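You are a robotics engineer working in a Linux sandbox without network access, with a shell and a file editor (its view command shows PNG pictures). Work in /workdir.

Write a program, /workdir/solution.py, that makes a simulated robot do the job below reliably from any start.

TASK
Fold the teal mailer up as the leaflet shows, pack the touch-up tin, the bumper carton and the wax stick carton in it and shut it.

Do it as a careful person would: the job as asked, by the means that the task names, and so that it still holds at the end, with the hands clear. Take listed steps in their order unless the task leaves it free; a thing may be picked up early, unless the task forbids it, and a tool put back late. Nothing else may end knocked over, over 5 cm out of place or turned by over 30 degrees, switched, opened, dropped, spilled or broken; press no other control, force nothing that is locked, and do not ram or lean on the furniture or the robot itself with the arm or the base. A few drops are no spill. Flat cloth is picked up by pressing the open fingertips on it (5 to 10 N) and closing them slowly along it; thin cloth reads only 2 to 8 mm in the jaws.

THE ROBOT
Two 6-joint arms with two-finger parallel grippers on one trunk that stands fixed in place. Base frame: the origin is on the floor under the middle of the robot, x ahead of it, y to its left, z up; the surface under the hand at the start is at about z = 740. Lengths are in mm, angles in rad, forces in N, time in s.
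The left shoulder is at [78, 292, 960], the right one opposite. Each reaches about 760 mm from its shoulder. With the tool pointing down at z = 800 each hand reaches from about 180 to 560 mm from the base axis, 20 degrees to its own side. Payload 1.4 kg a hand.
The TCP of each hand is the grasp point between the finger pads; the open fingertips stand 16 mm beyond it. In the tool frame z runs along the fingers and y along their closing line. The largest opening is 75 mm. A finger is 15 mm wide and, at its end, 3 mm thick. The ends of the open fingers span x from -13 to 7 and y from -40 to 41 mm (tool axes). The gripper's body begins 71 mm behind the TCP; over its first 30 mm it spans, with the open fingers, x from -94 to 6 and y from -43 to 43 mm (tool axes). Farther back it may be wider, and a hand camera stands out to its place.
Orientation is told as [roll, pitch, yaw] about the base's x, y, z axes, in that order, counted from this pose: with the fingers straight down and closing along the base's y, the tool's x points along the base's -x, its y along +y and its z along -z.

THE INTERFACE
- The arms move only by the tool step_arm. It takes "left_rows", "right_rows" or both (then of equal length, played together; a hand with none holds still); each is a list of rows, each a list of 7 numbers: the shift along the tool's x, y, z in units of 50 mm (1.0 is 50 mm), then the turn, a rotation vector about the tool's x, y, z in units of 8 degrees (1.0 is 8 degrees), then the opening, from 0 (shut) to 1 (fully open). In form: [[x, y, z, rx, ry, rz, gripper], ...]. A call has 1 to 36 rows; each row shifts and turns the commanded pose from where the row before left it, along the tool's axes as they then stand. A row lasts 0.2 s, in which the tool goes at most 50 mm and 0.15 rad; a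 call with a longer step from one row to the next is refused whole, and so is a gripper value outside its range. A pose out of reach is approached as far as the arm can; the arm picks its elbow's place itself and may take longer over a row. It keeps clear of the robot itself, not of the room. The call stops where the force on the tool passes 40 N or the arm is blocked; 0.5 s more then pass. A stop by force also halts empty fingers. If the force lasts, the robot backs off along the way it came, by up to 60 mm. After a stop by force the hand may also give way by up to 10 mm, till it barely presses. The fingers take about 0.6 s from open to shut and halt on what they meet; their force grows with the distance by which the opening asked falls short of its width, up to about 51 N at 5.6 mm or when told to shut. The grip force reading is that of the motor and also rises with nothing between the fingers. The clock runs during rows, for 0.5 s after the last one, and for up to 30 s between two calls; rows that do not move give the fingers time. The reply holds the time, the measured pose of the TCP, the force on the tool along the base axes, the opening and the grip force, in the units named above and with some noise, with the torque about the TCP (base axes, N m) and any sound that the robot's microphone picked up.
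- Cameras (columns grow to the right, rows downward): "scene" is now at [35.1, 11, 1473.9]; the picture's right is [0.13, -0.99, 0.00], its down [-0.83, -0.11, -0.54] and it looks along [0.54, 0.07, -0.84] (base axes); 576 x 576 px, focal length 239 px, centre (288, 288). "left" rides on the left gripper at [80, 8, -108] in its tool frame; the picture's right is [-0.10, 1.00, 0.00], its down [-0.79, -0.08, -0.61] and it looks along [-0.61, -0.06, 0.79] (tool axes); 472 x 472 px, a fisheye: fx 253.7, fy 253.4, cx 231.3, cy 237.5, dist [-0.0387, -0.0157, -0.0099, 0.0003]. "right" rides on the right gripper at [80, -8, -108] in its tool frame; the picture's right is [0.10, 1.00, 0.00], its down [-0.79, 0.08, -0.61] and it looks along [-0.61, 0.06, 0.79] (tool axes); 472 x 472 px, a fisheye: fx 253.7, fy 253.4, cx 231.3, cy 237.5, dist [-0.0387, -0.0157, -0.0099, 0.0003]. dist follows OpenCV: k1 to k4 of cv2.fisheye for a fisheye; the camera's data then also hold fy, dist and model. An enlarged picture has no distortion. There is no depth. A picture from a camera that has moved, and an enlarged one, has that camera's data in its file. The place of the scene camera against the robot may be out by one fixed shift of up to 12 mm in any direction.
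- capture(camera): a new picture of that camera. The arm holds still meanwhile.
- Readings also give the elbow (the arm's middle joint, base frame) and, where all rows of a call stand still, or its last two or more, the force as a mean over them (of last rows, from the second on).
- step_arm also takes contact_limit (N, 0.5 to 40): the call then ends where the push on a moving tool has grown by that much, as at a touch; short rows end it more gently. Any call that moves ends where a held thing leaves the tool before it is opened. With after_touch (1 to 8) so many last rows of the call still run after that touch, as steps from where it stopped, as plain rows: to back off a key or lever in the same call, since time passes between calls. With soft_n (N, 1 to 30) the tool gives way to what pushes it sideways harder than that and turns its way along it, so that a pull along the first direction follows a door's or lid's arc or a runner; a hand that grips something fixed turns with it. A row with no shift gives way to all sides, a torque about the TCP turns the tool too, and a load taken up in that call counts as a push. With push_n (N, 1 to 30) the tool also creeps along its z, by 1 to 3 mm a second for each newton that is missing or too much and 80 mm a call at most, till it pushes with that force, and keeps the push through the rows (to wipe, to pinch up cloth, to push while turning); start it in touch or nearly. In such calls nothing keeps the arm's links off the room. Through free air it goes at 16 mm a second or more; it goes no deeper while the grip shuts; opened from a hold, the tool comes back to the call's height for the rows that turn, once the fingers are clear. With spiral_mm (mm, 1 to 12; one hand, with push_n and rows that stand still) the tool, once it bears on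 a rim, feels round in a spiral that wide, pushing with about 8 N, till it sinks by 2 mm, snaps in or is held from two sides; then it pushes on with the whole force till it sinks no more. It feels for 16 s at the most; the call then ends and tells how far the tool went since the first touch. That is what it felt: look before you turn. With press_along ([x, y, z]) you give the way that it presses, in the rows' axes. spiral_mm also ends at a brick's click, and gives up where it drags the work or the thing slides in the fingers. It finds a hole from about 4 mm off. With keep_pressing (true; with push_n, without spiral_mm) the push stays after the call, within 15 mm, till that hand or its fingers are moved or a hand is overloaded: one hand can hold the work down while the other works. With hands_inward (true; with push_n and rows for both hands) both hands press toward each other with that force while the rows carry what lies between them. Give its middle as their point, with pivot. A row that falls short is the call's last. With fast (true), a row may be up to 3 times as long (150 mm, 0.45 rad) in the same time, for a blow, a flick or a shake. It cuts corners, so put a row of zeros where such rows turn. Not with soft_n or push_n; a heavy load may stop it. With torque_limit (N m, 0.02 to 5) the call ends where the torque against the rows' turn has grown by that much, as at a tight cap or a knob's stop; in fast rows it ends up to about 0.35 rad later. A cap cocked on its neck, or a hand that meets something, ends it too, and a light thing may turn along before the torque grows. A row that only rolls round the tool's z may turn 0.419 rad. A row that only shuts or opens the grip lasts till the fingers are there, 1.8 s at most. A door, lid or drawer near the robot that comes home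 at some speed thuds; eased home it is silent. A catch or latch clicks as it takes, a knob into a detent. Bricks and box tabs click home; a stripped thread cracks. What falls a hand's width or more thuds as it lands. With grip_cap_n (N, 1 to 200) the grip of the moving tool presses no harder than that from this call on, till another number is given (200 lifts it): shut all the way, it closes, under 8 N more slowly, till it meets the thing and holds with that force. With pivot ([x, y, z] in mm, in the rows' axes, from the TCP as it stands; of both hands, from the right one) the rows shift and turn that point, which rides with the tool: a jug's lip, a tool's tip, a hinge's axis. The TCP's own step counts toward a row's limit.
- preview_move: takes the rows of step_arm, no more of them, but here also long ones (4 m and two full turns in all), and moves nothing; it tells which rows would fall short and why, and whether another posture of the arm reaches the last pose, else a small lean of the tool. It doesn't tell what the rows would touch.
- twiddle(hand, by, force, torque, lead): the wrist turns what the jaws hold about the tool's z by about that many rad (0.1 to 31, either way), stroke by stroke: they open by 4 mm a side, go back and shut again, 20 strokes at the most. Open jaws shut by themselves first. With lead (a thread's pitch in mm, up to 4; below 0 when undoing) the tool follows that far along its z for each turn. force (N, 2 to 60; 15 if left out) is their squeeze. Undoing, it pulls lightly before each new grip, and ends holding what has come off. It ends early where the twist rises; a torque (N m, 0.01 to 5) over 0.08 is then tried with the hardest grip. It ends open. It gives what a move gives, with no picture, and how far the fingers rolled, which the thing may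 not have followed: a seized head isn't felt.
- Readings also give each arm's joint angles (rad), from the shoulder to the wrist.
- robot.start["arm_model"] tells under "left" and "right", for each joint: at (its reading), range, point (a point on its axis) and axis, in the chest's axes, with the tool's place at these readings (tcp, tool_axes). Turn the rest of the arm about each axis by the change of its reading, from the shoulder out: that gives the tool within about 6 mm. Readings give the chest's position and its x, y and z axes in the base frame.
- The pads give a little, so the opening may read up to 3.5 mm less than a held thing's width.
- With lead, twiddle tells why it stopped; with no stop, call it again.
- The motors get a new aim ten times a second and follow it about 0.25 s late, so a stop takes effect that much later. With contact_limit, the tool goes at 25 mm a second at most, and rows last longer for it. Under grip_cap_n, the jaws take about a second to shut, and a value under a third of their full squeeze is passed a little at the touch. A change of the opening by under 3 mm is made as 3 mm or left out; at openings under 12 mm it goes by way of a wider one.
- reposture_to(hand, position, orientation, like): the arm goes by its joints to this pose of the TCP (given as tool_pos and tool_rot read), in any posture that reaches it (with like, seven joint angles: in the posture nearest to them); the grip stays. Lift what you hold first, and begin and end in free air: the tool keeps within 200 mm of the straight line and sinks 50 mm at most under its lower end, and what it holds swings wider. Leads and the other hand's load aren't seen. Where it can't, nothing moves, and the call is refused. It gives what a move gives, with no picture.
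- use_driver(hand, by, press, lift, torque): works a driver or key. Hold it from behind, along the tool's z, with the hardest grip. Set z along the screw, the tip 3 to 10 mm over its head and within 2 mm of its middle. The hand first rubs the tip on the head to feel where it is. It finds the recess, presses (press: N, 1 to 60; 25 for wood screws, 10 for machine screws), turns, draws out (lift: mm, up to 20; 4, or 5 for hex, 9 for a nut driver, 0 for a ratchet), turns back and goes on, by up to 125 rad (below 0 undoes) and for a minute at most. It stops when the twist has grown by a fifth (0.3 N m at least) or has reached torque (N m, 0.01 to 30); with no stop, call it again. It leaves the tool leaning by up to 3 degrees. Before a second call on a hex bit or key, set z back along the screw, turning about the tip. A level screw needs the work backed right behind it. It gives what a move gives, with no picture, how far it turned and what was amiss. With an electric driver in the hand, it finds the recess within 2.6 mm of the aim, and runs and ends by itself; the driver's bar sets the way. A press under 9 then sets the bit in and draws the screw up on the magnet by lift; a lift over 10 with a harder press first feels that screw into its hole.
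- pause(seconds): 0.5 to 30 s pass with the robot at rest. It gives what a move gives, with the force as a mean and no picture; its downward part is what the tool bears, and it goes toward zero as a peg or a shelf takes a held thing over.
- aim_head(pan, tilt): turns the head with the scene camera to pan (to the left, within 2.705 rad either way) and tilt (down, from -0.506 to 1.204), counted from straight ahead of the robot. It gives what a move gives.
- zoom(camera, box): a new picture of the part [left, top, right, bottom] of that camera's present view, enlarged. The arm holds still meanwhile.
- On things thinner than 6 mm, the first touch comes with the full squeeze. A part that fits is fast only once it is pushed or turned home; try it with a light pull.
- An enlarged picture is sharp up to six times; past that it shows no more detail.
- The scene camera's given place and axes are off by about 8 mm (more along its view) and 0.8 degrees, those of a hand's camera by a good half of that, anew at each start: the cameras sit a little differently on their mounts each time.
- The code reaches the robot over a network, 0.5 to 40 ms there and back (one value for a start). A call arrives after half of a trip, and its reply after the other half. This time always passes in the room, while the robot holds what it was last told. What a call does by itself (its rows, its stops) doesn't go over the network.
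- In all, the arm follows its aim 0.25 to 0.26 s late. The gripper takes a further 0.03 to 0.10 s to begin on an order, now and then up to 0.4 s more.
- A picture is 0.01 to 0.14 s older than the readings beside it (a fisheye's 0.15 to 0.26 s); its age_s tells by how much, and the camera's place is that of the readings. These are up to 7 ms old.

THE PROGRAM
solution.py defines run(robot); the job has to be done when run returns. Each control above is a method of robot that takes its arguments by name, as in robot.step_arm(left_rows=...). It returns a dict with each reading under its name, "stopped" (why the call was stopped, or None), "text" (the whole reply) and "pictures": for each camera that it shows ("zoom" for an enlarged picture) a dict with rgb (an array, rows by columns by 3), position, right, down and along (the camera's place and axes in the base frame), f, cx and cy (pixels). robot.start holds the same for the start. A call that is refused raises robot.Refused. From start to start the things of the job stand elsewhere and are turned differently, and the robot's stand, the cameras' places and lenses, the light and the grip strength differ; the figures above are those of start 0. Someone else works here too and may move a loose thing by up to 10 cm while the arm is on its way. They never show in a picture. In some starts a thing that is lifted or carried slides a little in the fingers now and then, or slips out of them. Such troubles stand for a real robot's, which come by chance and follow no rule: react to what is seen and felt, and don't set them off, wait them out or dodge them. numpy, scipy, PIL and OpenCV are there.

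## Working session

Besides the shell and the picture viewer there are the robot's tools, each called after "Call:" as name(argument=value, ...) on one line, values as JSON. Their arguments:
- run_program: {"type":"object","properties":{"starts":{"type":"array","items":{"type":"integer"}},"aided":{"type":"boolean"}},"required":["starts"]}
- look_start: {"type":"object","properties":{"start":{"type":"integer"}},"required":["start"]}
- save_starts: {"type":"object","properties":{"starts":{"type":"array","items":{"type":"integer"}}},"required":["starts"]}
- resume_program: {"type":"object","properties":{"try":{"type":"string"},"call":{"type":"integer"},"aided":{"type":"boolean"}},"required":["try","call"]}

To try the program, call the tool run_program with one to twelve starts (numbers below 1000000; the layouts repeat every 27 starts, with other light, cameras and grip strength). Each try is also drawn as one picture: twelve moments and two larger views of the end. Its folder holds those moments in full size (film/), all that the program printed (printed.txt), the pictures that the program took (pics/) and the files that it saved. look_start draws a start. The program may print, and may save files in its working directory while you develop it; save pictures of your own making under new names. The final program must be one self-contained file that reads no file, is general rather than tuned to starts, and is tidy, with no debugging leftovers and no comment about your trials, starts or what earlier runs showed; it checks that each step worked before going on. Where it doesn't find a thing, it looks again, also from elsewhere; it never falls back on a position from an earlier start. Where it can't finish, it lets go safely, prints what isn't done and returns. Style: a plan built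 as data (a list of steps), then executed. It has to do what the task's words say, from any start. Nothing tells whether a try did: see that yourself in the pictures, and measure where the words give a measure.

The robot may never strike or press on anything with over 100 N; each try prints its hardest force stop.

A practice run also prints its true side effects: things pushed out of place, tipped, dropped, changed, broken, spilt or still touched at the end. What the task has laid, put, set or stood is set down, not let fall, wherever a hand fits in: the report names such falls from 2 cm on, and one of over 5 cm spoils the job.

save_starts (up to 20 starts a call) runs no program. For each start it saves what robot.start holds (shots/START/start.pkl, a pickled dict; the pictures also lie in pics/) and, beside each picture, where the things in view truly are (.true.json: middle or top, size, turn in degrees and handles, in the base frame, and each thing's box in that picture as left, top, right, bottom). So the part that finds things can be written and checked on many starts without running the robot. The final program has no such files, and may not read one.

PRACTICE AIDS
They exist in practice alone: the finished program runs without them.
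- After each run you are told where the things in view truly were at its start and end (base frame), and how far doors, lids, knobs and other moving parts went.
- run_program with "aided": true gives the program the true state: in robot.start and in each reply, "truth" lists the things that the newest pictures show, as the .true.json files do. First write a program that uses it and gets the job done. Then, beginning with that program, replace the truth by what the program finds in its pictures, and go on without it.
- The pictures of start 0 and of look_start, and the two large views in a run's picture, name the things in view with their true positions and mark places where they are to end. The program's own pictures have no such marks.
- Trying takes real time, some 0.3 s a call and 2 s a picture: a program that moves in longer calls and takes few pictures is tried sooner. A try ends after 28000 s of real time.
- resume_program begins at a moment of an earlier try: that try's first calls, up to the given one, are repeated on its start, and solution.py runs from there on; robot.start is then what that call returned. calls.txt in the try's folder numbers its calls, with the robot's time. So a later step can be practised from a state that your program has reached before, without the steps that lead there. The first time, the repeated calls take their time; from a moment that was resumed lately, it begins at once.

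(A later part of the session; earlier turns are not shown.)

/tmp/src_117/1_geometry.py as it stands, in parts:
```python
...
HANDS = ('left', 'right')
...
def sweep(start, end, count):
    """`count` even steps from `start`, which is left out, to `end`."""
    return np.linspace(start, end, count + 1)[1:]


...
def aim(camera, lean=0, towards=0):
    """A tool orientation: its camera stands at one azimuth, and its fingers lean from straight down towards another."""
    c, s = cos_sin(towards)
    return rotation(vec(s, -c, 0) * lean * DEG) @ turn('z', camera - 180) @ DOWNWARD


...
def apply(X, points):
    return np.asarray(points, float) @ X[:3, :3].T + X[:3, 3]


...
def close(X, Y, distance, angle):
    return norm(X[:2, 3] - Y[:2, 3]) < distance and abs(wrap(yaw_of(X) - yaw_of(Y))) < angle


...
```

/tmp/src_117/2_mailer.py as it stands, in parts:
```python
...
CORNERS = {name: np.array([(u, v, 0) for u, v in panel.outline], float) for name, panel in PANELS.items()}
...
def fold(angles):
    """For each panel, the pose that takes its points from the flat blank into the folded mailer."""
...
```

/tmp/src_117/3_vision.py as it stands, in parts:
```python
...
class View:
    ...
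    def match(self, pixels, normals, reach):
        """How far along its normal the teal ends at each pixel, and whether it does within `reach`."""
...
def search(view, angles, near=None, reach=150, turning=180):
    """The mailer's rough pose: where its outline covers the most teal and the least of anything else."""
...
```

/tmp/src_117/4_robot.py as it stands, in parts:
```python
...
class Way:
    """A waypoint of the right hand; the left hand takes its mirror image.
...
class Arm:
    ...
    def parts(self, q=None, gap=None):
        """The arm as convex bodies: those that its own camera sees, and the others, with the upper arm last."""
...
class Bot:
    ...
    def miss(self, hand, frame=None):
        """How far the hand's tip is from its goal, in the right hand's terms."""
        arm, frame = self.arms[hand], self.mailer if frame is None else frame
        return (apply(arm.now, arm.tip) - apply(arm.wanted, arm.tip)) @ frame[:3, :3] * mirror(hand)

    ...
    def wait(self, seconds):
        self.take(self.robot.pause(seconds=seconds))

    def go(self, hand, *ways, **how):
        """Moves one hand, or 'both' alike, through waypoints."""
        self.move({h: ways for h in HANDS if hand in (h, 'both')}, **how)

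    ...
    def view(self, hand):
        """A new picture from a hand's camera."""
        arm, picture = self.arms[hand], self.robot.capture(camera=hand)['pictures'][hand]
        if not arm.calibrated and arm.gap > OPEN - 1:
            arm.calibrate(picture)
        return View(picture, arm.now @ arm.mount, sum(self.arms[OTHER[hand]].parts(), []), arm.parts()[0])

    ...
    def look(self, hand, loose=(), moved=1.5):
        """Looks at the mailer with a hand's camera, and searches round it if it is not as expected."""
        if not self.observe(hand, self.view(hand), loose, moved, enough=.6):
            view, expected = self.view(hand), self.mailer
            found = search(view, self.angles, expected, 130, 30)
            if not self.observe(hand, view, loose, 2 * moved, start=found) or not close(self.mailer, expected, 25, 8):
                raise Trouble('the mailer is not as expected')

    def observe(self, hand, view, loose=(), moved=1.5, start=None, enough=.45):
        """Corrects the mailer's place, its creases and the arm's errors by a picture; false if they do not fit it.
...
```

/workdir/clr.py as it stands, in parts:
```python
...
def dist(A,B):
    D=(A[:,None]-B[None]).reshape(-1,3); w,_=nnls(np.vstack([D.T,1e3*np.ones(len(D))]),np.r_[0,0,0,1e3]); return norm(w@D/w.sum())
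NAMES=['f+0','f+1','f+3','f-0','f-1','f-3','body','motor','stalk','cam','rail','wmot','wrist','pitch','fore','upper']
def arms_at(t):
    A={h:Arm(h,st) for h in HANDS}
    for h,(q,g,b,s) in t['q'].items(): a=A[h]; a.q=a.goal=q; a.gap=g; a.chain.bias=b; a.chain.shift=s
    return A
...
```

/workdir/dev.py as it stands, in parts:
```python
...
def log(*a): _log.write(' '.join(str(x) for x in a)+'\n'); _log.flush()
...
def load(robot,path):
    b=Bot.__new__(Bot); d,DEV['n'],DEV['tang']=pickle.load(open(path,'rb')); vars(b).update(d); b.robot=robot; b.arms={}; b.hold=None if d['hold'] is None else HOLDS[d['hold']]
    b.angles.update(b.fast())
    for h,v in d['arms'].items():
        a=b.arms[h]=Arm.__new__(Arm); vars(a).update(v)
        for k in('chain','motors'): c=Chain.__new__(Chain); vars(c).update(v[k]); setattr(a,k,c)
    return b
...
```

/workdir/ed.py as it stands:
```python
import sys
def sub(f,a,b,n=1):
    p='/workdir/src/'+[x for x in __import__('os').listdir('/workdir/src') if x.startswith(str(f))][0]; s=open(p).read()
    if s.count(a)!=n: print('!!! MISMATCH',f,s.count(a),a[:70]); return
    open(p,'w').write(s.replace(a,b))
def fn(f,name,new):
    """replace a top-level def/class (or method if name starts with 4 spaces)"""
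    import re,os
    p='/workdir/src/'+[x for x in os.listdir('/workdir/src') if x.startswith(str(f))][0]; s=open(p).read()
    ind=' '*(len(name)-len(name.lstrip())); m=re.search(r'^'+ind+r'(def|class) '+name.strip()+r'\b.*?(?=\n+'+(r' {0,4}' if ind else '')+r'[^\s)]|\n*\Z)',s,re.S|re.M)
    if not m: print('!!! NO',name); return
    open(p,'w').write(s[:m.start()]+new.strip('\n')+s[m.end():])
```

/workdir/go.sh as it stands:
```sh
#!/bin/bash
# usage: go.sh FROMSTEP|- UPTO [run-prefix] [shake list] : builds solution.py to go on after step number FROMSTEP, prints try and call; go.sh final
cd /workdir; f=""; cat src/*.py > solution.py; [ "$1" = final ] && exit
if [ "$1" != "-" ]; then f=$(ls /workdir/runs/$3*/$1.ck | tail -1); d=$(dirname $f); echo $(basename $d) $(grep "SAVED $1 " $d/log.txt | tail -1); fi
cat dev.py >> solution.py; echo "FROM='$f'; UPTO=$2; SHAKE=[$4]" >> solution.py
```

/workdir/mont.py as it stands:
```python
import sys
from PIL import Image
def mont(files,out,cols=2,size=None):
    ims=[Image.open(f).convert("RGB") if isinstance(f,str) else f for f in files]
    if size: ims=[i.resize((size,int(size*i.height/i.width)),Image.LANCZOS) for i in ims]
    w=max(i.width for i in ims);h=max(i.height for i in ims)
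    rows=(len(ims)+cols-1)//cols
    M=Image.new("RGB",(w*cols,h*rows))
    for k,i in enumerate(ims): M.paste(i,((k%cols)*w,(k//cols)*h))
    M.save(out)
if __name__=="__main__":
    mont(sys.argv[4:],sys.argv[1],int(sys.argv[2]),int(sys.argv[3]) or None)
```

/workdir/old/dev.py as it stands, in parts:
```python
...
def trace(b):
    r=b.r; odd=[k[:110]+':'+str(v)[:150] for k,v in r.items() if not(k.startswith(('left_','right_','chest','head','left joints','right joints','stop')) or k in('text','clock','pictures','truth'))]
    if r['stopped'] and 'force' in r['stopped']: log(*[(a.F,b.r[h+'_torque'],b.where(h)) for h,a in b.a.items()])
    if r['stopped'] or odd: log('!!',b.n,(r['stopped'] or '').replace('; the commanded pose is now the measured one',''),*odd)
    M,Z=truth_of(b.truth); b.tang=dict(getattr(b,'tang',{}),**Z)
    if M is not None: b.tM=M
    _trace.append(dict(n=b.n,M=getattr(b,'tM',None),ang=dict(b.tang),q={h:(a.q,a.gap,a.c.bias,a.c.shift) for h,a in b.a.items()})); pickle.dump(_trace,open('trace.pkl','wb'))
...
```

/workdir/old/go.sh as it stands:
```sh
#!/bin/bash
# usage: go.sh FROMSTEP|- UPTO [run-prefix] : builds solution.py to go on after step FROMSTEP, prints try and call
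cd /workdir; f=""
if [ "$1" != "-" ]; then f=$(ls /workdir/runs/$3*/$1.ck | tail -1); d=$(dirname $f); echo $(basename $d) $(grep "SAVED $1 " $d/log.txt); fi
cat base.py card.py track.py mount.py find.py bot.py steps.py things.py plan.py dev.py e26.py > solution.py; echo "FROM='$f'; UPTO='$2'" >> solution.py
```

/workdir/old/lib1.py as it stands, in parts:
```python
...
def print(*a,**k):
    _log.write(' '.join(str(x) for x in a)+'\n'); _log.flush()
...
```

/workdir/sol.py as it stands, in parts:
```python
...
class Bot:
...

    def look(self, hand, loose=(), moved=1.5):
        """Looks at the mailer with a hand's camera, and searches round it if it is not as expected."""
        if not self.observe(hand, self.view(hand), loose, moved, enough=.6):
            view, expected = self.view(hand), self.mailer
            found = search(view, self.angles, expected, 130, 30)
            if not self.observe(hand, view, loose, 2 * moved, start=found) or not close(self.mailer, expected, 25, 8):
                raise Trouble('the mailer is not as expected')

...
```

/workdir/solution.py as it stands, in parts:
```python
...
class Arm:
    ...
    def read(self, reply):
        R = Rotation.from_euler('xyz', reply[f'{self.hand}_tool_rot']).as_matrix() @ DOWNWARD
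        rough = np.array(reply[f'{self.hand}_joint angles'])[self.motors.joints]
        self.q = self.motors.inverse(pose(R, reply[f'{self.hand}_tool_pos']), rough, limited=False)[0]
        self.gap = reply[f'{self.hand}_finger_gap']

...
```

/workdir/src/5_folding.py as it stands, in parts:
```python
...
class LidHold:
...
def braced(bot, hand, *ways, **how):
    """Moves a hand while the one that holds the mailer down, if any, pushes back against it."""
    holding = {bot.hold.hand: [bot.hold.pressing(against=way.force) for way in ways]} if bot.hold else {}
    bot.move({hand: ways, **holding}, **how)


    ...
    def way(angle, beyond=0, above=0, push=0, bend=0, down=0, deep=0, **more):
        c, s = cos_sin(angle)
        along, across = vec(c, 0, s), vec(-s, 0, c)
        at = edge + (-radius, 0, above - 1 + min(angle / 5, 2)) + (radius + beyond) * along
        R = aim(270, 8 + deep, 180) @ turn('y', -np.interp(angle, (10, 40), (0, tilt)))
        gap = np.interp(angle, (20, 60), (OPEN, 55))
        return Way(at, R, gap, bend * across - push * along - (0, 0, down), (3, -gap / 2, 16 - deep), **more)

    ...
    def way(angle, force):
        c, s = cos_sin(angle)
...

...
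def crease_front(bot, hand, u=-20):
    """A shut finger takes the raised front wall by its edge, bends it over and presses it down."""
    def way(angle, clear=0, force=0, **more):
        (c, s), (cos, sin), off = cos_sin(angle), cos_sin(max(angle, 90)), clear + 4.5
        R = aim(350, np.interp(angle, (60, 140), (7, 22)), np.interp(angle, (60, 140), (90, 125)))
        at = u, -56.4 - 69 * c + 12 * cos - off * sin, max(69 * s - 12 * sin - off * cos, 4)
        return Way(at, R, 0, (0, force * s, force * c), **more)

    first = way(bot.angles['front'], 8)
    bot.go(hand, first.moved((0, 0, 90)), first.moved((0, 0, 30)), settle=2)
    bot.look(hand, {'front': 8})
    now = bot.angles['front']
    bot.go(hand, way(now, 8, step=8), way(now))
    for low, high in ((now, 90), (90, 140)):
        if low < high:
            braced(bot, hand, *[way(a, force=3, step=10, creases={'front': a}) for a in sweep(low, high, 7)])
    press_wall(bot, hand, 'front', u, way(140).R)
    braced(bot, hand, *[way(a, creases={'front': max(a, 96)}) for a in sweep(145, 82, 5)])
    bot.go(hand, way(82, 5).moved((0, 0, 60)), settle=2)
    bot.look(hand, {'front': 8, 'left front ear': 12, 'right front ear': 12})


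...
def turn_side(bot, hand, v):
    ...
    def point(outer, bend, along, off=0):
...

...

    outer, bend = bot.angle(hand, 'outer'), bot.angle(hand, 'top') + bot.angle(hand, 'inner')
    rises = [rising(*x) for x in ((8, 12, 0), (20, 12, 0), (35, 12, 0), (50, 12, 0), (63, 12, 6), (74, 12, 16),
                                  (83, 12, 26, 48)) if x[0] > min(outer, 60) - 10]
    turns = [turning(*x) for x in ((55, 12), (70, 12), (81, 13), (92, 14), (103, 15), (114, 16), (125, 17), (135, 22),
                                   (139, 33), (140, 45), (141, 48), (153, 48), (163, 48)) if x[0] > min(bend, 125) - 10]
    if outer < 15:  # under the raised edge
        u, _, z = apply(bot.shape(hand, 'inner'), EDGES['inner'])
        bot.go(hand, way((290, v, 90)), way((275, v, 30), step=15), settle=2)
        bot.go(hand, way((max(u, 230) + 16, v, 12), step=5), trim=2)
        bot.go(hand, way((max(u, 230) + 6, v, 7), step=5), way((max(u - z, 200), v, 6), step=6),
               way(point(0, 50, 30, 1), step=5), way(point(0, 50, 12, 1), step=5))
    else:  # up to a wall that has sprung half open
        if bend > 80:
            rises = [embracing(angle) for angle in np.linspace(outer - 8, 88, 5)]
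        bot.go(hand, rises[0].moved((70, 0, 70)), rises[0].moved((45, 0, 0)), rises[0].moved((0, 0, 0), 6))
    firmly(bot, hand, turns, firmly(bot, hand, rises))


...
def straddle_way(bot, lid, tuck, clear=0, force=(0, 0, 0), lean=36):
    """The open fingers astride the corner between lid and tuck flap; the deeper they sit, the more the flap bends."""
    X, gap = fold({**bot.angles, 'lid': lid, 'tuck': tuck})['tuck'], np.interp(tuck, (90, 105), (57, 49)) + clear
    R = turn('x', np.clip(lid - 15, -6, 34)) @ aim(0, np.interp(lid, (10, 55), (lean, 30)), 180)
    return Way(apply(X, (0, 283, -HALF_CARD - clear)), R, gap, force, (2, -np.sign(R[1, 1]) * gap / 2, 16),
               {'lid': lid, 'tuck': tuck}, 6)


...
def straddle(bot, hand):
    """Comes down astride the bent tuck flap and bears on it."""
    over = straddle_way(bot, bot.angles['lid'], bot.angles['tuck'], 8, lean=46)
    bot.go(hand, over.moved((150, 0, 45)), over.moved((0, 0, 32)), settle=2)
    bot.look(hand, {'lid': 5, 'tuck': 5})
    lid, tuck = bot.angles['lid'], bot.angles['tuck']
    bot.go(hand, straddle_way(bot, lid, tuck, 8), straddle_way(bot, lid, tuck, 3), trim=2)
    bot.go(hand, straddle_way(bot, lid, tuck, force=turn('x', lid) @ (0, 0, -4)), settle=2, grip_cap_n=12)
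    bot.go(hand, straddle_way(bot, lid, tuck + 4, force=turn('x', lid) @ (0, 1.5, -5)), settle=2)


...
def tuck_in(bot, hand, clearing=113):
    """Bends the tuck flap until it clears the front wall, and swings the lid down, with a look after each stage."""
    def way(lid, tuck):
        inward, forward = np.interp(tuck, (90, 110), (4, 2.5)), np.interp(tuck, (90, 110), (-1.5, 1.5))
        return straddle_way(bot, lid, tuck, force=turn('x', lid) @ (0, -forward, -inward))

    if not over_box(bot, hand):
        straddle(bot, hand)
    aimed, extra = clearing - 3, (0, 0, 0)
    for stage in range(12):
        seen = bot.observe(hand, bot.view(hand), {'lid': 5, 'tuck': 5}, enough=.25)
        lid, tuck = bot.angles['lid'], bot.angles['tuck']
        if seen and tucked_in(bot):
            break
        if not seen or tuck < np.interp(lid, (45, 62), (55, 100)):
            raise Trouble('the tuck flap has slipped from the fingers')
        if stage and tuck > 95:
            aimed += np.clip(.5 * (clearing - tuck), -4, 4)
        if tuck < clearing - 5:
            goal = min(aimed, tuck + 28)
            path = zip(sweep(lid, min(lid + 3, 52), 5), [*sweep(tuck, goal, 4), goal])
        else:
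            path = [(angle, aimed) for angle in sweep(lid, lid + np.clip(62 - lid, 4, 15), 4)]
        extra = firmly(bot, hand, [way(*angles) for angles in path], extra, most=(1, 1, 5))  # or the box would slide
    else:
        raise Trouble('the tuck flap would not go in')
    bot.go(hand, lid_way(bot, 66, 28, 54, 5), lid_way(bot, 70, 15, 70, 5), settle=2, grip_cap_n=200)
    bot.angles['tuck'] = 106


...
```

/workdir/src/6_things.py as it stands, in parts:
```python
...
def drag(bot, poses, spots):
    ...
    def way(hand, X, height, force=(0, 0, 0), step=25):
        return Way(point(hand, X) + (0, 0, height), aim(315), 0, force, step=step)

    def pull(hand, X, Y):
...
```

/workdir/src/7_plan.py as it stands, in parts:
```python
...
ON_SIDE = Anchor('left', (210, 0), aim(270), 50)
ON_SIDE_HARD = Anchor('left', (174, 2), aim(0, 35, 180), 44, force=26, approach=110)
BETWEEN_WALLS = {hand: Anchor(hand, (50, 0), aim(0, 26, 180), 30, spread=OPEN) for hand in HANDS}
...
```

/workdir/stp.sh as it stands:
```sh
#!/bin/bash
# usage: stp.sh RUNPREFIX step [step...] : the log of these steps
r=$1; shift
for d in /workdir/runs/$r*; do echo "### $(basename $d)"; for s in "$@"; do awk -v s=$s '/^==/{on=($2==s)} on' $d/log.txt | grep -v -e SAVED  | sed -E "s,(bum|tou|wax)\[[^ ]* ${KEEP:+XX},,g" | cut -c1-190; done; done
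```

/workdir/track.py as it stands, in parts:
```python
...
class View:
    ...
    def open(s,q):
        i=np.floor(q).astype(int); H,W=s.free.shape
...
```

```bash
cd /workdir; ./stp.sh 120_start61 26 27 | cut -c1-140 | awk 'NR<14 || /see|TROU|rescan|recov|RECOV|straddle/ || NR%3==0' | head -70; grep -B8 -A3 TROUBLE runs/120_start64/log.txt | cut -c1-170;  grep -B14 -A3 TROUBLE runs/120_start67/log.txt | cut -c1-170
```

```text
### 120_start61
== 26 bend the tuck flap
[533] bend_tuck:6 li=99 lid=6 m[394,-2]-92t1 tuck=14 | l [51,38,195] e[1,-12,1] g2
[534] bend_tuck:6 m[394,-2]-91t3 tuck=38 | l [51,39,193] e[1,-6,1] g2
[535] bend_tuck:6 lid=5 m[395,-3]-91t4 tuck=62 | l [50,41,188] e[0,-1,0] g2
[536] bend_tuck:6 lid=4 m[396,-4]-91t4 tuck=83 | l [51,38,183] e[1,-2,1] g2
[537] straddle:3 lid=3 m[396,-4]-91t3 | r [-1,9,225] e[-1,-1,-2] g65
[538] see r straddle:4 114 0.95  [ 1.8  0.6 -0.7] back:89/90 lid:1/3 tuck:84/84
[541] straddle:6 m[396,-4]-91t2 | r [0,11,190] e[0,0,0] g60
[542] straddle:7 | r [1,13,187] e[1,2,1] g57
[543] straddle:8 | r [2,13,187] e[2,3,4] g57
[544] bend_tuck:10 m[401,-4]-92 tuck=87 | l [49,43,185] e[-1,1,4] g28
[546] bend_tuck:12 lw=94 | l [231,-31,189] e[1,-1,-1] g28
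[547] see r tuck_in:10 142 0.94  [-2.  -3.3  0.6] back:89/89 lid:3/2 tuck:86/87
[550] tuck_in:23 tuck=102 | r [-1,-1,167] e[-1,-6,1] g51
[553] see r tuck_in:10 139 0.87  [ 1.2  1.2 -0.4] back:89/90 lid:7/8 tuck:105/105
[556] tuck_in:23  | r [1,-4,156] e[1,-4,0] g48
[559] see r tuck_in:10 138 0.63  [2.1 2.  0.3] back:89/91 lid:12/9 tuck:115/115
[562] tuck_in:23 lid=16 tuck=122 | r [1,-13,138] e[1,5,-1] g48
[564] see r tuck_in:10 176 0.85  [ 2.1  4.3 -1. ] back:89/91 lid:19/18 tuck:122/123
[565] tuck_in:23 lid=14 m[393,1]-91 | r [-1,-15,138] e[-1,5,-5] g49
[568] tuck_in:23 lid=17 tuck=128 | r [-2,-30,129] e[-2,3,3] g48
[569] see r tuck_in:10 102 0.58  [ 1.7  9.  -1. ] back:89/91 lid:24/17 tuck:114/128
[571] tuck_in:23 lid=17 m[371,0]-89 | r [2,-30,130] e[2,0,0] g49
[574] see r tuck_in:10 176 0.84  [-1.1 13.5  0.4] back:89/91 lid:23/23 tuck:126/127
[577] tuck_in:23 lid=21 | r [-1,-33,128] e[-1,3,1] g48
[579] see r tuck_in:10 179 0.88  [ 0.2 10.3  0. ] back:89/91 lid:24/24 tuck:123/124
[580] tuck_in:23 lid=15 m[361,1]-88t2 tuck=120 | r [1,-22,137] e[1,9,-3] g52
[583] tuck_in:23 lid=24 m[354,-1]-88 | r [1,-35,124] e[1,7,3] g52
[584] see r tuck_in:10 157 0.85  [-0.   8.1  0.5] back:89/91 lid:24/24 tuck:118/120
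[586] tuck_in:23 lid=19 m[353,3]-88t2 | r [-1,-30,137] e[-1,7,2] g52
[589] see r tuck_in:10 171 0.91  [ 2.3  3.2 -1.1] back:89/91 lid:26/25 tuck:116/117
[592] tuck_in:23 lid=25 | r [1,-35,129] e[1,8,2] g55
[594] see r tuck_in:10 157 0.85  [0.7 0.6 0.9] back:89/91 lid:29/28 tuck:110/112
[595] tuck_in:23 lid=22 m[352,3]-88 | r [2,-26,134] e[2,11,0] g52
[598] tuck_in:23 lid=34 | r [1,-40,117] e[1,8,3] g52
[599] see r tuck_in:10 135 0.85  [-0.1 -0.3  1.2] back:89/91 lid:35/34 tuck:110/111
[601] tuck_in:23 lid=35 tuck=112 | r [1,-39,117] e[1,6,0] g52
[604] see r tuck_in:10 125 0.59  [-0.2  0.1  0.3] back:89/91 lid:42/42 tuck:111/112
[607] tuck_in:23 lid=47 | r [0,-47,98] e[0,5,2] g52
TROUBLE 27 the tuck flap would not go in
RECOVER
[611] withdraw:6 lid=41 tuck=75 | r [-4,351,106] e[0,3,1] g75
[615] let_go:14  | r [434,210,210] e[4,0,0] g75
[622] see l locate_mailer:15 185 0.93  [ 4.4 25.8  0.7]
[622] see r locate_mailer:15 192 0.93  [ -1.5 -10.    1. ]
rescan lid:30>33/28
[624] see l locate_mailer:15 187 0.94  [-0.4  3.3  0.7]
[624] see r locate_mailer:15 194 0.94  [-0.1 -2.4  0.7]
rescan
[627] see r look_at_lid:6 286 0.78  [ 1.  -0.7  0.1] back:89/91 lid:31/28 tuck:74/75
recovered
== 27 tuck the flap in
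[628] straddle:3  | r [0,-45,195] e[0,0,-1] g65
[629] see r straddle:4 148 0.81  [ 2.4  0.4 -0.7] back:89/91 lid:29/28 tuck:74/75
[632] straddle:6 | r [1,-41,160] e[1,2,-1] g60
[633] straddle:7 lid=31 m[337,-5]-90 tuck=82 | r [5,-40,151] e[5,1,-7] g57
[634] straddle:8 m[342,-5]-88 tuck=86 | r [7,-32,149] e[7,9,-5] g57
[635] see r tuck_in:10 177 0.72  [-3.9 -6.8  1.1] back:89/91 lid:31/31 tuck:83/86
[638] tuck_in:23 lid=40 m[349,-6]-88 | r [3,-38,126] e[3,-3,-4] g51
[641] see r tuck_in:10 108 0.57  [ 2.8 -4.6 -2.4] back:89/90 lid:41/41 tuck:105/102
[644] tuck_in:23 lid=44 | r [-4,-37,113] e[-4,1,3] g48
[647] see r tuck_in:10 99 0.55  [ 1.8 -6.9 -0.1] back:89/91 lid:44/46 tuck:104/103
[650] tuck_in:23 tuck=107 | r [2,-40,101] e[2,-2,-3] g48
[653] see r tuck_in:10 91 0.47  [ 0.  -8.9 -0.2] back:89/91 lid:46/48 tuck:118/110
[656] tuck_in:23 lid=54 | r [-1,-37,88] e[-1,5,5] g48
[658] see r tuck_in:10 86 0.33  [-1.  -5.4  0.1] back:89/91 lid:62/64 tuck:108/107
[659] tuck_in:26 lid=76 m[366,-3]-89 tuck=101 | r [2,-15,88] e[2,-8,-9] g70
[400] see r lift_edge:21 226 0.87  [ 0.2 -0.4 -0. ]
[401] lift_edge:24  | r [268,-4,98] e[1,1,-1] g73
SAVED 18 401
== 19 roll the right side wall and latch it
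[402] turn_side:34  | r [276,-12,24] e[1,-4,-6] g0
[405] turn_side:35  | r [261,-5,13] e[1,3,1] g0
!! 406 stopped in row 8 (right hand): FORCE (the readings are from after the stop)
[406] turn_side:36 ri=19 rt=1 | r [237,-9,8] e[0,0,0] g0
TROUBLE 19 a hand was held up
RECOVER
[407] withdraw:8  | r [324,341,57] e[4,1,-1] g0
[408] withdraw:8  | l [70,394,154] e[-18,22,46] g0
[526] fold_flap:18 bum[399,-7,753]180 m[394,5]-91 rw=50 tou[395,56,754]49 wax[385,-56,753]179 | r [123,27,130] e[-2,-5,-1] g0
[527] fold_flap:18 rw=100 wax[385,-57,753]179 | r [90,19,133] e[-4,-1,1] g0
[528] fold_flap:18 bum[400,-7,753]-180 m[395,4]-91 rw=167 tou[396,55,754]50 tuck=-0 wax[386,-57,753]180 | r [51,42,135] e[0,4,3] g0
[530] fold_flap:21 bum[400,-7,753]-180t1 m[395,4]-91t1 rw=96 tou[396,55,754]50t1 wax[387,-57,753]180t1 | r [134,-28,171] e[-1,2,1] g0
[531] see r fold_flap:23 321 0.7  [-2.3 -0.2 -0.7]
SAVED 25 531
== 26 bend the tuck flap
[532] bend_tuck:6 bum[399,-7,753]-180 lid=6 m[395,4]-91 tou[396,55,754]50 tuck=10 wax[386,-57,752]180 | l [52,39,189] e[2,-11,-6] g2
[533] bend_tuck:6 bum[400,-7,753]-180 tuck=31 wax[386,-57,753]180 | l [52,36,188] e[2,-9,-4] g2
[534] bend_tuck:6 bum[400,-7,754]-180t1 lid=5 m[395,4]-91t1 tou[396,55,755]50t1 tuck=58 wax[387,-57,754]180t1 | l [52,41,185] e[2,-1,-2] g2
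[535] bend_tuck:6 bum[400,-7,753]-180 lid=4 m[395,4]-91 tou[396,55,754]50 tuck=80 wax[386,-57,753]180 | l [52,38,181] e[2,-2,0] g2
[536] straddle:3 wax[386,-57,752]180 | r [-2,12,228] e[-2,2,1] g65
[537] see r straddle:4 115 0.56 REJECTED [0. 0. 0.] back:89/90 lid:2/4 tuck:82/80
[538] see r straddle:4 99 0.38 REJECTED [0. 0. 0.] back:89/90 lid:2/4 tuck:82/80
TROUBLE 26 the mailer is not as expected
RECOVER
[539] withdraw:6  | r [-5,446,226] e[-1,1,1] g75
[540] withdraw:8  | r [77,453,300] e[1,1,0] g75
```

```bash
cd /workdir; grep -B22 -A40 TROUBLE runs/120_start62/log.txt | cut -c1-190
```

```text
[225] change_hold:6  | r [231,-28,192] e[1,2,2] g0
[226] take:1  | l [238,2,86] e[1,0,-4] g44
[227] see l take:2 211 0.91  [ 1.7  1.8 -0.6]
[228] take:3  | l [184,1,19] e[-4,-1,-2] g44
[229] see l take:4 192 0.89  [ 1.6  2.2 -0.7]
[230] take:5  | l [176,1,6] e[-1,-1,-1] g44
[231] take:9  | l [178,-5,-4] e[4,-7,-6] g44
[232] crease_front:9  | r [-18,-135,44] e[2,-2,2] g0 Fl29
[233] see r crease_front:10 125 0.97  [ 3.7 -0.4 -1.9]
[234] crease_front:12 front=22 | r [-16,-126,16] e[4,-1,3] g0 Fl30
[235] crease_front:15 back=83 front=69 m[429,-1]-85 | r [-2,-68,56] e[18,-7,-1] g0
[236] crease_front:15 front=101 m[431,-2]-85 | r [-7,-33,34] e[13,-17,-6] g0
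[237] press_wall:12 front=105 m[438,-2]-83 | r [-1,-37,-1] e[19,-28,-34] g0 Fl29
[238] press_wall:14  | r [-1,-37,-2] e[19,-29,-32] g0
[239] press_wall:14  | r [-1,-38,-2] e[19,-30,-33] g0
[240] press_wall:14  | r [-2,-38,-2] e[18,-30,-33] g0
[241] press_wall:14  | r [-2,-39,-3] e[18,-31,-34] g0
[243] press_wall:19 front=99 li=2 m[442,-2]-82t1 | r [-9,-29,30] e[11,-17,-6] g0
[244] crease_front:17 front=61 m[442,-2]-82 | r [-19,-72,57] e[1,-1,1] g0
[245] crease_front:18  | r [-19,-73,121] e[1,2,4] g0
[246] see r crease_front:19 60 0.21 REJECTED [0. 0. 0.] back:80/83 front:96/61
[247] see r crease_front:19 68 0.23 REJECTED [0. 0. 0.] back:80/83 front:96/61
TROUBLE 8 the mailer is not as expected
RECOVER
[248] withdraw:8  | r [-18,309,235] e[-1,3,6] g0
[249] withdraw:6 m[442,-3]-82 | l [175,393,7] e[-2,-11,8] g74
[250] withdraw:8 m[443,-2]-82 | l [239,411,91] e[0,2,1] g75
[251] let_go:14  | l [429,213,208] e[-1,3,-2] g75
[253] let_go:14  | r [431,211,209] e[1,1,-1] g0
[255] survey:2  | l [431,211,208] e[1,1,-2] g75 | r [431,211,209] e[1,1,-1] g0
[258] locate_mailer:9  | l [199,366,180] e[-1,0,0] g75 | r [199,365,179] e[-1,-1,-1] g75
[260] see l locate_mailer:15 189 0.77  [6.8 0.6 2. ] rbe:-25/-42 front:96/61
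[260] see r locate_mailer:15 166 0.7  [3.4 1.1 2. ] lbe:-36/-42 front:81/61
rescan front:81>66/61 lbe:-36>-45/-42
[262] see l locate_mailer:15 201 0.99  [0.8 0.5 1.2]
[262] see r locate_mailer:15 201 0.93  [-0.   0.7  1.3]
[262] find wax (array([ 598.9, -274. ]), 41) [605, -267, 749]40
[262] find tin (array([537.1, 513.5]), 2) [547, 517, 751]-33
[262] find bum (array([ 528.6, -381.3]), 171) [537, -374, 750]170
[263] drag:16 m[445,-1]-81 | l [191,381,32] e[1,-2,-3] g0 | r [210,435,36] e[4,-1,1] g0
[264] see l drag:18 151 0.97  [ 0.   2.8 -0.8]
[265] see r drag:18 200 0.93  [-1.8 -2.7  0.3]
[266] drag:19 lbe=-39 li=1 lw=-1 m[446,-2]-81 | l [187,383,3] e[-2,3,1] g0 | r [209,437,2] e[2,-4,0] g0
[267] drag:20 m[428,2]-86 rbe=-41 ro=-1 | l [200,384,5] e[0,3,3] g0 | r [199,387,3] e[-1,6,1] g0
[268] drag:27 m[427,3]-87 | l [200,384,5] e[0,3,3] g0 | r [198,384,3] e[-2,3,1] g0
[269] drag:27 m[426,3]-87 | l [201,384,5] e[1,3,3] g0 | r [198,383,3] e[-2,2,1] g0
[270] drag:28  | l [204,383,71] e[4,2,1] g0 | r [201,383,71] e[1,2,1] g0
[271] see l drag:31 183 0.95  [-1.4 -0.9 -0.8] back:78/83 lbe:-44/-39
[272] see r drag:32 196 0.91  [-2.1  0.6 -0.8] back:78/83 lbe:-44/-39
[273] drag:16 m[427,3]-87 rbe=-40 ro=-0 | l [202,378,34] e[3,-2,-1] g0 | r [205,401,32] e[5,0,-3] g0
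[274] see l drag:18 166 0.95  [ 1.5 -0.8  0.2] back:79/83 lbe:-44/-39
[275] see r drag:18 194 0.93  [-0.6 -2.   0.6] back:78/83 lbe:-44/-39
!! 276  the left forearm leant on something, up to 5 N:
[276] drag:19 lbe=-37 lw=-2 | l [194,387,3] e[-4,7,1] g0 | r [204,400,2] e[3,-3,0] g0
!! 277  the left forearm leant on something, up to 6 N:
[277] drag:20 m[424,3]-88 | l [198,388,3] e[-2,7,1] g0 | r [200,388,3] e[0,7,1] g0
[278] drag:27 m[423,3]-88 | l [198,388,3] e[-2,7,1] g0 | r [200,385,3] e[0,4,1] g0
[279] drag:27  | l [198,387,3] e[-2,6,1] g0 | r [200,384,3] e[0,3,1] g0
[280] drag:27 m[421,3]-89 | l [199,386,3] e[-1,5,1] g0 | r [200,381,3] e[0,0,1] g0
[281] drag:27  | l [199,386,3] e[-1,5,1] g0 | r [200,380,3] e[0,-1,1] g0
[282] drag:28  | l [202,382,74] e[2,1,4] g0 | r [202,381,70] e[2,0,0] g0
[283] see l drag:31 188 0.95  [-2.8 -1.8 -0.3] back:78/83 lbe:-44/-37
[284] see r drag:32 196 0.93  [-1.7  0.3 -0.7] back:78/83 lbe:-44/-37
```

```bash
cd /workdir; cat > lid.sh <<'E'
#!/bin/bash
# lid.sh RUN...: (lid/tuck, box x) at each look of tuck_in
python3 - "$@" <<'P'
import sys,re,glob
for r in sys.argv[1:]:
  for d in sorted(glob.glob(f'/workdir/runs/{r}*')):
    A={}; o=[]
    for l in open(d+'/log.txt'):
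        if l.startswith('[') and ' see ' not in l:
            for k,v in re.findall(r' (lid|tuck)=(-?\d+)',l): A[k]=v
            if m:=re.search(r' m\[(\d+),(-?\d+)\]',l): A['x']=m[1]
        if m:=re.search(r'see r tuck_in\S* \d+ ([\d.]+)',l): o.append(f"{A.get('lid')}/{A.get('tuck')}@{A.get('x')}"+(f"({m[1]})" if float(m[1])<.45 else ''))
        if re.match(r'TROUBLE 2[678]',l): o.append('TROUBLE')
        if l.startswith('FINAL'): o.append(l[6:8]+'@'+A.get('x',''))
    print(d.split('/')[-1],*o)
P
E
chmod +x lid.sh; ./lid.sh 120 117; python3 mont.py /tmp/a.png 2 472 runs/120_start67/v537.jpg runs/120_start67/v538.jpg; grep -h "crease_front:15" runs/120*/log.txt | cut -c1-110
```

```text
120_start60 3/84@402 7/108@402 17/115@402 29/115@402 42/115@403 53/115@405 65/108@409(0.42) ok@402
120_start61 3/87@401 7/105@401 9/116@401 18/122@395 17/128@380 23/127@371 24/124@362 24/120@354 25/117@353 28/112@352 34/111@352 42/112@352 TROUBLE 31/86@342 41/101@352 46/103@359 49/110@367 64/107@374(0.33) ok@366
120_start62 3/95@420 7/111@420 15/115@420 25/115@420 36/115@420 49/114@422 64/106@428 ok@420
120_start63 3/82@405 7/106@405 8/114@405 20/114@405 31/114@405 45/114@407 61/108@413 68/105@421 ok@414
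120_start64 3/84@406 8/111@406 18/115@406 30/115@406 42/115@406 55/115@410 67/105@415 ok@409
120_start65 3/86@423 8/112@423 19/114@423 31/114@423 44/114@428 60/108@432 67/105@439(0.44) ok@432
120_start66 3/84@410 10/105@410 10/115@410 22/115@410 35/115@411 46/115@415 60/111@418 67/106@425 ok@420
120_start67 TROUBLE 4/82@390 11/108@390 12/115@390 23/115@390 35/115@390 46/115@391 60/111@396 70/104@401 ok@394
117_start52 2/94@418 5/111@418 15/115@418 27/115@418 42/115@418 58/115@419 64/115@419 ok@419
117_start53 2/91@419 8/110@419 17/115@419 28/119@419 41/118@419 52/116@419(0.34) 64/107@419 ok@419
117_start54 2/92@407 4/111@407 10/115@407 26/115@407 39/115@407 52/115@407 61/115@407 ok@407
117_start55 5/91@413 7/110@413 14/117@413 25/115@413 40/113@412 52/118@412(0.41) 63/112@412(0.39) ok@412
117_start56 3/92@411 6/108@411 9/114@411 21/114@411 38/114@411 53/114@414(0.43) 61/114@415 61/114@416 ok@415
117_start57 4/90@422 5/112@422 12/115@422 25/115@422 39/115@422 55/115@422(0.27) 61/115@422 ok@423
117_start58 -0/91@393 3/110@393 6/114@393 12/114@393 32/114@398 49/108@421(0.16) TROUBLE 22/82@400 TROUBLE 19/82@400 27/110@400 35/115@401 54/115@406(0.44) 64/115@407 TROUBLE ok@408
117_start59 3/87@408 8/109@408 7/119@408 11/121@408 25/116@407 38/116@407 50/114@407 63/109@407 ok@407
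[277] crease_front:15 front=86 li=2 | r [-19,-62,63] e[1,-2,6] g0
[278] crease_front:15 front=133 | r [-19,-18,43] e[1,-2,3] g0
[205] crease_front:15 front=87 li=2 m[394,-3]-91 | r [-14,-61,60] e[6,0,3] g0
[206] crease_front:15 front=135 | r [-15,-17,41] e[5,-2,1] g0
[235] crease_front:15 back=83 front=69 m[429,-1]-85 | r [-2,-68,56] e[18,-7,-1] g0
[236] crease_front:15 front=101 m[431,-2]-85 | r [-7,-33,34] e[13,-17,-6] g0
[296] crease_front:15 back=81 front=92 | r [-15,-56,57] e[5,5,0] g0
[297] crease_front:15 front=135 | r [-15,-20,40] e[5,-5,-1] g0
[219] crease_front:15 front=87 | r [-18,-62,56] e[2,-1,-1] g0
[220] crease_front:15 front=135 | r [-19,-20,39] e[1,-4,-1] g0
[201] crease_front:15 front=87 m[406,-1]-90 | r [-17,-61,57] e[3,0,0] g0
[202] crease_front:15 front=135 | r [-18,-19,39] e[2,-4,-1] g0
[214] crease_front:15 front=77 li=2 m[415,-1]-88 | r [-12,-64,60] e[8,-3,3] g0
[215] crease_front:15 front=124 m[416,-1]-88 | r [-13,-21,40] e[7,-5,0] g0
[205] crease_front:15 front=85 m[406,4]-90 | r [-15,-63,61] e[5,-2,4] g0
[206] crease_front:15 front=130 | r [-15,-21,43] e[5,-5,3] g0
[186] crease_front:15 front=86 m[398,4]-90 | r [-15,-63,60] e[5,-2,3] g0
[187] crease_front:15 front=134 | r [-16,-19,42] e[4,-3,2] g0
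```

View /tmp/a.png

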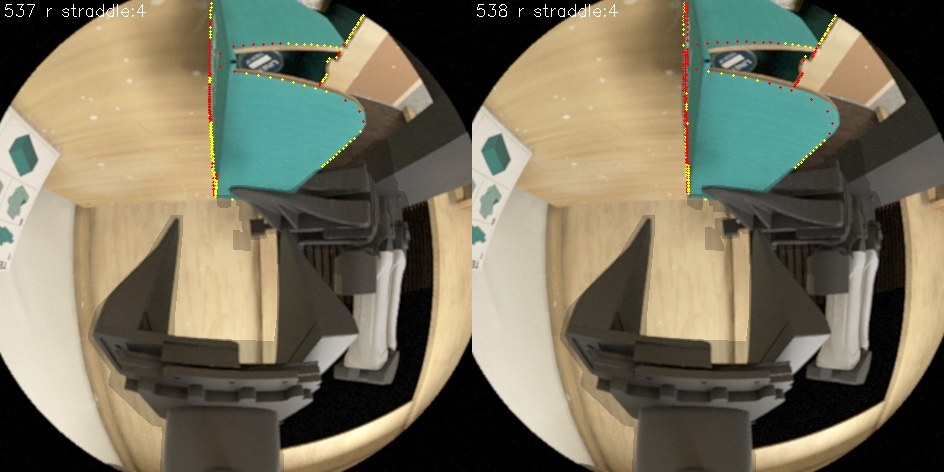

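```bash
cd /workdir; cat clr.py; ./go.sh final; cp solution.py sol.py; python3 clr.py 120_start62:276 2>&1 | tail -12
```

```text
import sys,pickle,numpy as np
from sol import *
from scipy.optimize import minimize, linprog, nnls
np.set_printoptions(precision=2,suppress=True,linewidth=170)
st=pickle.load(open('shots/0/start.pkl','rb'))
def dist(A,B):
    D=(A[:,None]-B[None]).reshape(-1,3); w,_=nnls(np.vstack([D.T,1e3*np.ones(len(D))]),np.r_[0,0,0,1e3]); return norm(w@D/w.sum())
NAMES=['f+0','f+1','f+3','f-0','f-1','f-3','body','motor','stalk','cam','rail','wmot','wrist','pitch','fore','upper']
def arms_at(t):
    A={h:Arm(h,st) for h in HANDS}
    for h,(q,g,b,s) in t['q'].items(): a=A[h]; a.q=a.goal=q; a.gap=g; a.chain.bias=b; a.chain.shift=s
    return A
def clear(A,k=3):
    L,R=(sum(A[h].parts(),[]) for h in HANDS)
    return sorted((round(dist(a,b)),NAMES[i],NAMES[j]) for i,a in enumerate(L) for j,b in enumerate(R))[:k]
if __name__=='__main__':
  for spec in sys.argv[1:]:
    d,n=spec.split(':'); T=pickle.load(open(f'runs/{d}/trace.pkl','rb')); t=[t for t in T if t['n']<=int(n)][-1]; A=arms_at(t)
    print(spec,clear(A),'L',A['left'].q,'R',A['right'].q)
  print(A['right'].chain.limits.T)
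120_start62:276 [(211, 'body', 'body'), (227, 'rail', 'body'), (228, 'f-3', 'body')] L [ 0.37  0.68  1.85  0.53  1.57 -0.39] R [ 0.36  0.76  1.7   0.65  1.59 -0.48]
[[-2.58 -1.54  0.03 -1.54  0.03 -2.06]
 [ 3.02  2.06  3.05  1.54  3.11  2.06]]
```

```bash
cd /workdir; cat > /tmp/c.py <<'E'
import sys; sys.path.insert(0,'/workdir')
from clr import *
def near(spec,k=4):
    d,n=spec.split(':'); T=pickle.load(open(f'runs/{d}/trace.pkl','rb')); t=[t for t in T if t['n']<=int(n)][-1]; A=arms_at(t)
    P={nm:apply(t['M']@X,CORNERS[nm]) for nm,X in fold(t['ang']).items()}
    for h in HANDS: print(spec,h,sorted((round(dist(a,b)),NAMES[i],nm) for i,a in enumerate(sum(A[h].parts(),[])) for nm,b in P.items() if i>5)[:k])
for s in sys.argv[1:]: near(s)
E
cp /tmp/c.py near.py; python3 near.py 120_start62:276 120_start62:277 120_start62:267; grep -l "leant" runs/1[01]*/log.txt runs/12*/log.txt
```

```text
120_start62:276 left [(16, 'body', 'left wing'), (30, 'rail', 'left wing'), (45, 'body', 'left front ear'), (47, 'body', 'left back ear')]
120_start62:276 right [(7, 'rail', 'right wing'), (18, 'body', 'right wing'), (29, 'wrist', 'right wing'), (30, 'motor', 'right wing')]
120_start62:277 left [(16, 'body', 'left wing'), (28, 'rail', 'left wing'), (46, 'motor', 'left wing'), (47, 'body', 'left front ear')]
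120_start62:277 right [(18, 'rail', 'right wing'), (20, 'body', 'right wing'), (39, 'motor', 'right wing'), (41, 'wrist', 'right wing')]
120_start62:267 left [(16, 'body', 'left wing'), (30, 'rail', 'left wing'), (47, 'motor', 'left wing'), (48, 'wrist', 'left wing')]
120_start62:267 right [(25, 'body', 'right wing'), (27, 'rail', 'right wing'), (39, 'body', 'right front ear'), (46, 'wrist', 'right wing')]
runs/101_start28/log.txt
runs/103_start40/log.txt
runs/106_start51/log.txt
runs/113_start47/log.txt
runs/120_start62/log.txt
```

```bash
cd /workdir; for r in 101_start28 103_start40 106_start51 113_start47; do echo "# $r"; grep -A1 leant runs/$r/log.txt | cut -c1-150 | head -6; done; grep -c . runs/120_start62/printed.txt; ls runs/120_start62/pics | sed -n '1,3p'; ls runs/120_start62/pics | awk -F_ '$1>=274 && $1<=277' | head
```

```text
# 101_start28
!! 377  the right forearm leant on something, up to 9 N:
[377] take:3 back=82 lid=3 m[395,24]-88t1 rw=16 | r [43,36,55] e[-18,36,33] g30
--
!! 379  the right forearm leant on something, up to 10 N:
[379] take:5 back=80 lid=10 m[395,27]-87t7 | r [33,50,51] e[-20,50,42] g30
!! 380  the right forearm leant on something, up to 10 N:
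# 103_start40
!! 573  left hand out of reach, approached as far as the arm can:row 2 (row 2: the arm would meet the other arm; short by 8.0 mm and 0.035 rad) the le
[573] withdraw:8  | l [-201,297,185] e[0,0,0] g52
!! 574  the left forearm leant on something, up to 23 N:
[574] let_go:14  | l [430,210,209] e[0,0,-1] g52
# 106_start51
!! 254  the left forearm leant on something, up to 6 N:
[254] drag:19 lbe=-38 li=1 m[428,-3]-85 | l [192,391,4] e[-3,10,2] g0 | r [207,409,1] e[3,-1,-1] g0
!! 255  the left forearm leant on something, up to 7 N:
[255] drag:20 m[420,-2]-87 | l [198,388,5] e[-2,7,3] g0 | r [200,386,3] e[0,5,1] g0
# 113_start47
!! 648  the right forearm leant on something, up to 5 N:
[648] withdraw:6 bum[515,90,753]176 m[511,102]-94 tou[512,152,754]-66 tuck=71 wax[505,36,752]177 | r [-63,446,159] e[5,-3,1] g75
1
000_left.json
000_left.png
000_right.json
```

```bash
cd /workdir; cat > /tmp/e3.py <<'E'
import sys; sys.path.insert(0,'/workdir')
from ed import *
sub(4,"def look(self, hand, loose=(), moved=1.5):","def look(self, hand, loose=(), moved=1.5, enough=.6):")
sub(4,"loose, moved, enough=.6):\n            view","loose, moved, enough=enough):\n            view")
sub(4,"            if not self.observe(hand, view, loose, 2 * moved, start=found) or not close(self.mailer, expected, 25, 8):",
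      "            if not (self.observe(hand, view, loose, 2 * moved, found, .75 * enough) and close(self.mailer, expected, 25, 8)):")
sub(5,"    bot.look(hand, {'lid': 5, 'tuck': 5})\n","    bot.look(hand, {'lid': 5, 'tuck': 5}, enough=.4)  # the lid shows only edge on\n")
sub(5,"np.interp(tuck, (90, 105), (57, 49))","np.interp(tuck, (90, 112), (57, 48))")
sub(5,"for stage in range(12):","for stage in range(18):")
sub(5,"{'lid': 5, 'tuck': 5}, enough=.25)","{'lid': 5, 'tuck': 5}, moved=3, enough=.25)")
sub(5,"aimed += np.clip(.5 * (clearing - tuck), -4, 4)","aimed += np.interp(tuck - clearing, (-8, 2, 12), (4, -1, -10))")
sub(5,"""    for low, high in ((now, 90), (90, 140)):
        if low < high:
            braced(bot, hand, *[way(a, force=3, step=10, creases={'front': a}) for a in sweep(low, high, 7)])
""","""    for goal in (90, 115, 140):
        if (now := bot.angles['front']) < goal:
            braced(bot, hand, *[way(a, force=3, step=10, creases={'front': a}) for a in sweep(now, goal, 6)], settle=0)
        if norm(bot.miss(hand)) > 9:  # the push has turned the mailer
            bot.wait(.5)
            bot.observe(hand, bot.view(hand), {'front': 8}, moved=8)
""")
sub(7,"aim(0, 35, 180), 44, force=26","aim(0, 35, 180), 70, force=26")
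sub(5,"""        bot.go(hand, way((290, v, 90)), way((275, v, 30), step=15), settle=2)
        bot.go(hand, way((max(u, 230) + 16, v, 12), step=5), trim=2)
        bot.go(hand, way((max(u, 230) + 6, v, 7), step=5), way((max(u - z, 200), v, 6), step=6),
               way(point(0, 50, 30, 1), step=5), way(point(0, 50, 12, 1), step=5))""","""        bot.go(hand, way((290, v, 90)), way((max(u, 230) + 12, v, 24), step=15), settle=2)
        bot.go(hand, way((max(u, 230) + 12, v, 7.5), step=4), trim=3)
        bot.go(hand, way((max(u - z / 2, 200), v, 8), step=5), way(point(0, 50, 30, 1), step=5),
               way(point(0, 50, 12, 1), step=5))""")
sub(6,"""        return Way(point(hand, X) + (0, 0, height), aim(315), 0, force, step=step)
""","""        lean = 15 if bot.angles['back'] > 60 else 0  # away from the wings of an upright lid
        return Way(point(hand, X) + (0, 0, height), aim(315, lean, 180), 0, force, step=step)
""")
E
python3 /tmp/e3.py; grep -h "turn_side:3[45] " runs/120*/log.txt | cut -c1-80 | sed 's/.*turn_side//' | paste - - - - | cut -c1-200; ./go.sh 7 8 120_start62
```

```text
:34  | l [273,-9,30] e[-2,-1,0] g0	:35  | l [257,-8,12] e[0,0,0] g0	:34  | r [276,-13,26] e[1,-5,-4] g0	:35  | r [260,-9,12] e[-1,-1,0] g0
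:34  | l [274,-10,28] e[-1,-2,-2] g0	:35  | l [260,-6,12] e[2,2,0] g0	:34  | r [277,-11,26] e[2,-3,-4] g0	:35  | r [260,-8,13] e[-1,0,1] g0
:34  | l [275,-10,30] e[0,-2,0] g0	:35  | l [258,-9,12] e[0,-1,0] g0	:34  | r [276,-11,24] e[1,-3,-6] g0	:35  | r [260,-8,12] e[2,0,0] g0
:34  | l [273,-9,32] e[-2,-1,2] g0	:35  | l [255,-9,13] e[-2,-1,1] g0	:34  | r [277,-12,27] e[2,-4,-3] g0	:35  | r [262,-10,12] e[1,-2,0] g0
:34  | l [274,-9,28] e[-1,-1,-2] g0	:35  | l [261,-7,12] e[2,1,0] g0	:34  | r [276,-12,24] e[1,-4,-6] g0	:35  | r [261,-5,13] e[1,3,1] g0
:34  | r [275,-10,29] e[0,-2,-1] g0	:35  | r [258,-8,11] e[0,0,-1] g0	:34  | l [273,-10,28] e[-2,-2,-2] g0	:35  | l [258,-7,12] e[-1,1,0] g0
:34  | r [275,-13,24] e[0,-5,-6] g0	:35  | r [261,-11,11] e[0,-3,-1] g0	:34  | l [272,-10,30] e[-3,-2,0] g0	:35  | l [258,-10,10] e[-3,-2,-2] g0
:34  | r [278,-11,29] e[3,-3,-1] g0	:35  | r [262,-7,12] e[3,1,0] g0	:34  | l [275,-8,28] e[0,0,-2] g0	:35  | l [258,-9,11] e[0,-1,-1] g0
:34  | r [276,-11,26] e[1,-3,-4] g0	:35  | r [263,-8,12] e[1,0,0] g0		
120_start62 SAVED 7 222
```

```bash
cd /workdir; ./go.sh - 99; python3 -c "import ast;ast.parse(open('solution.py').read())"
```

```text
(no output)
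```

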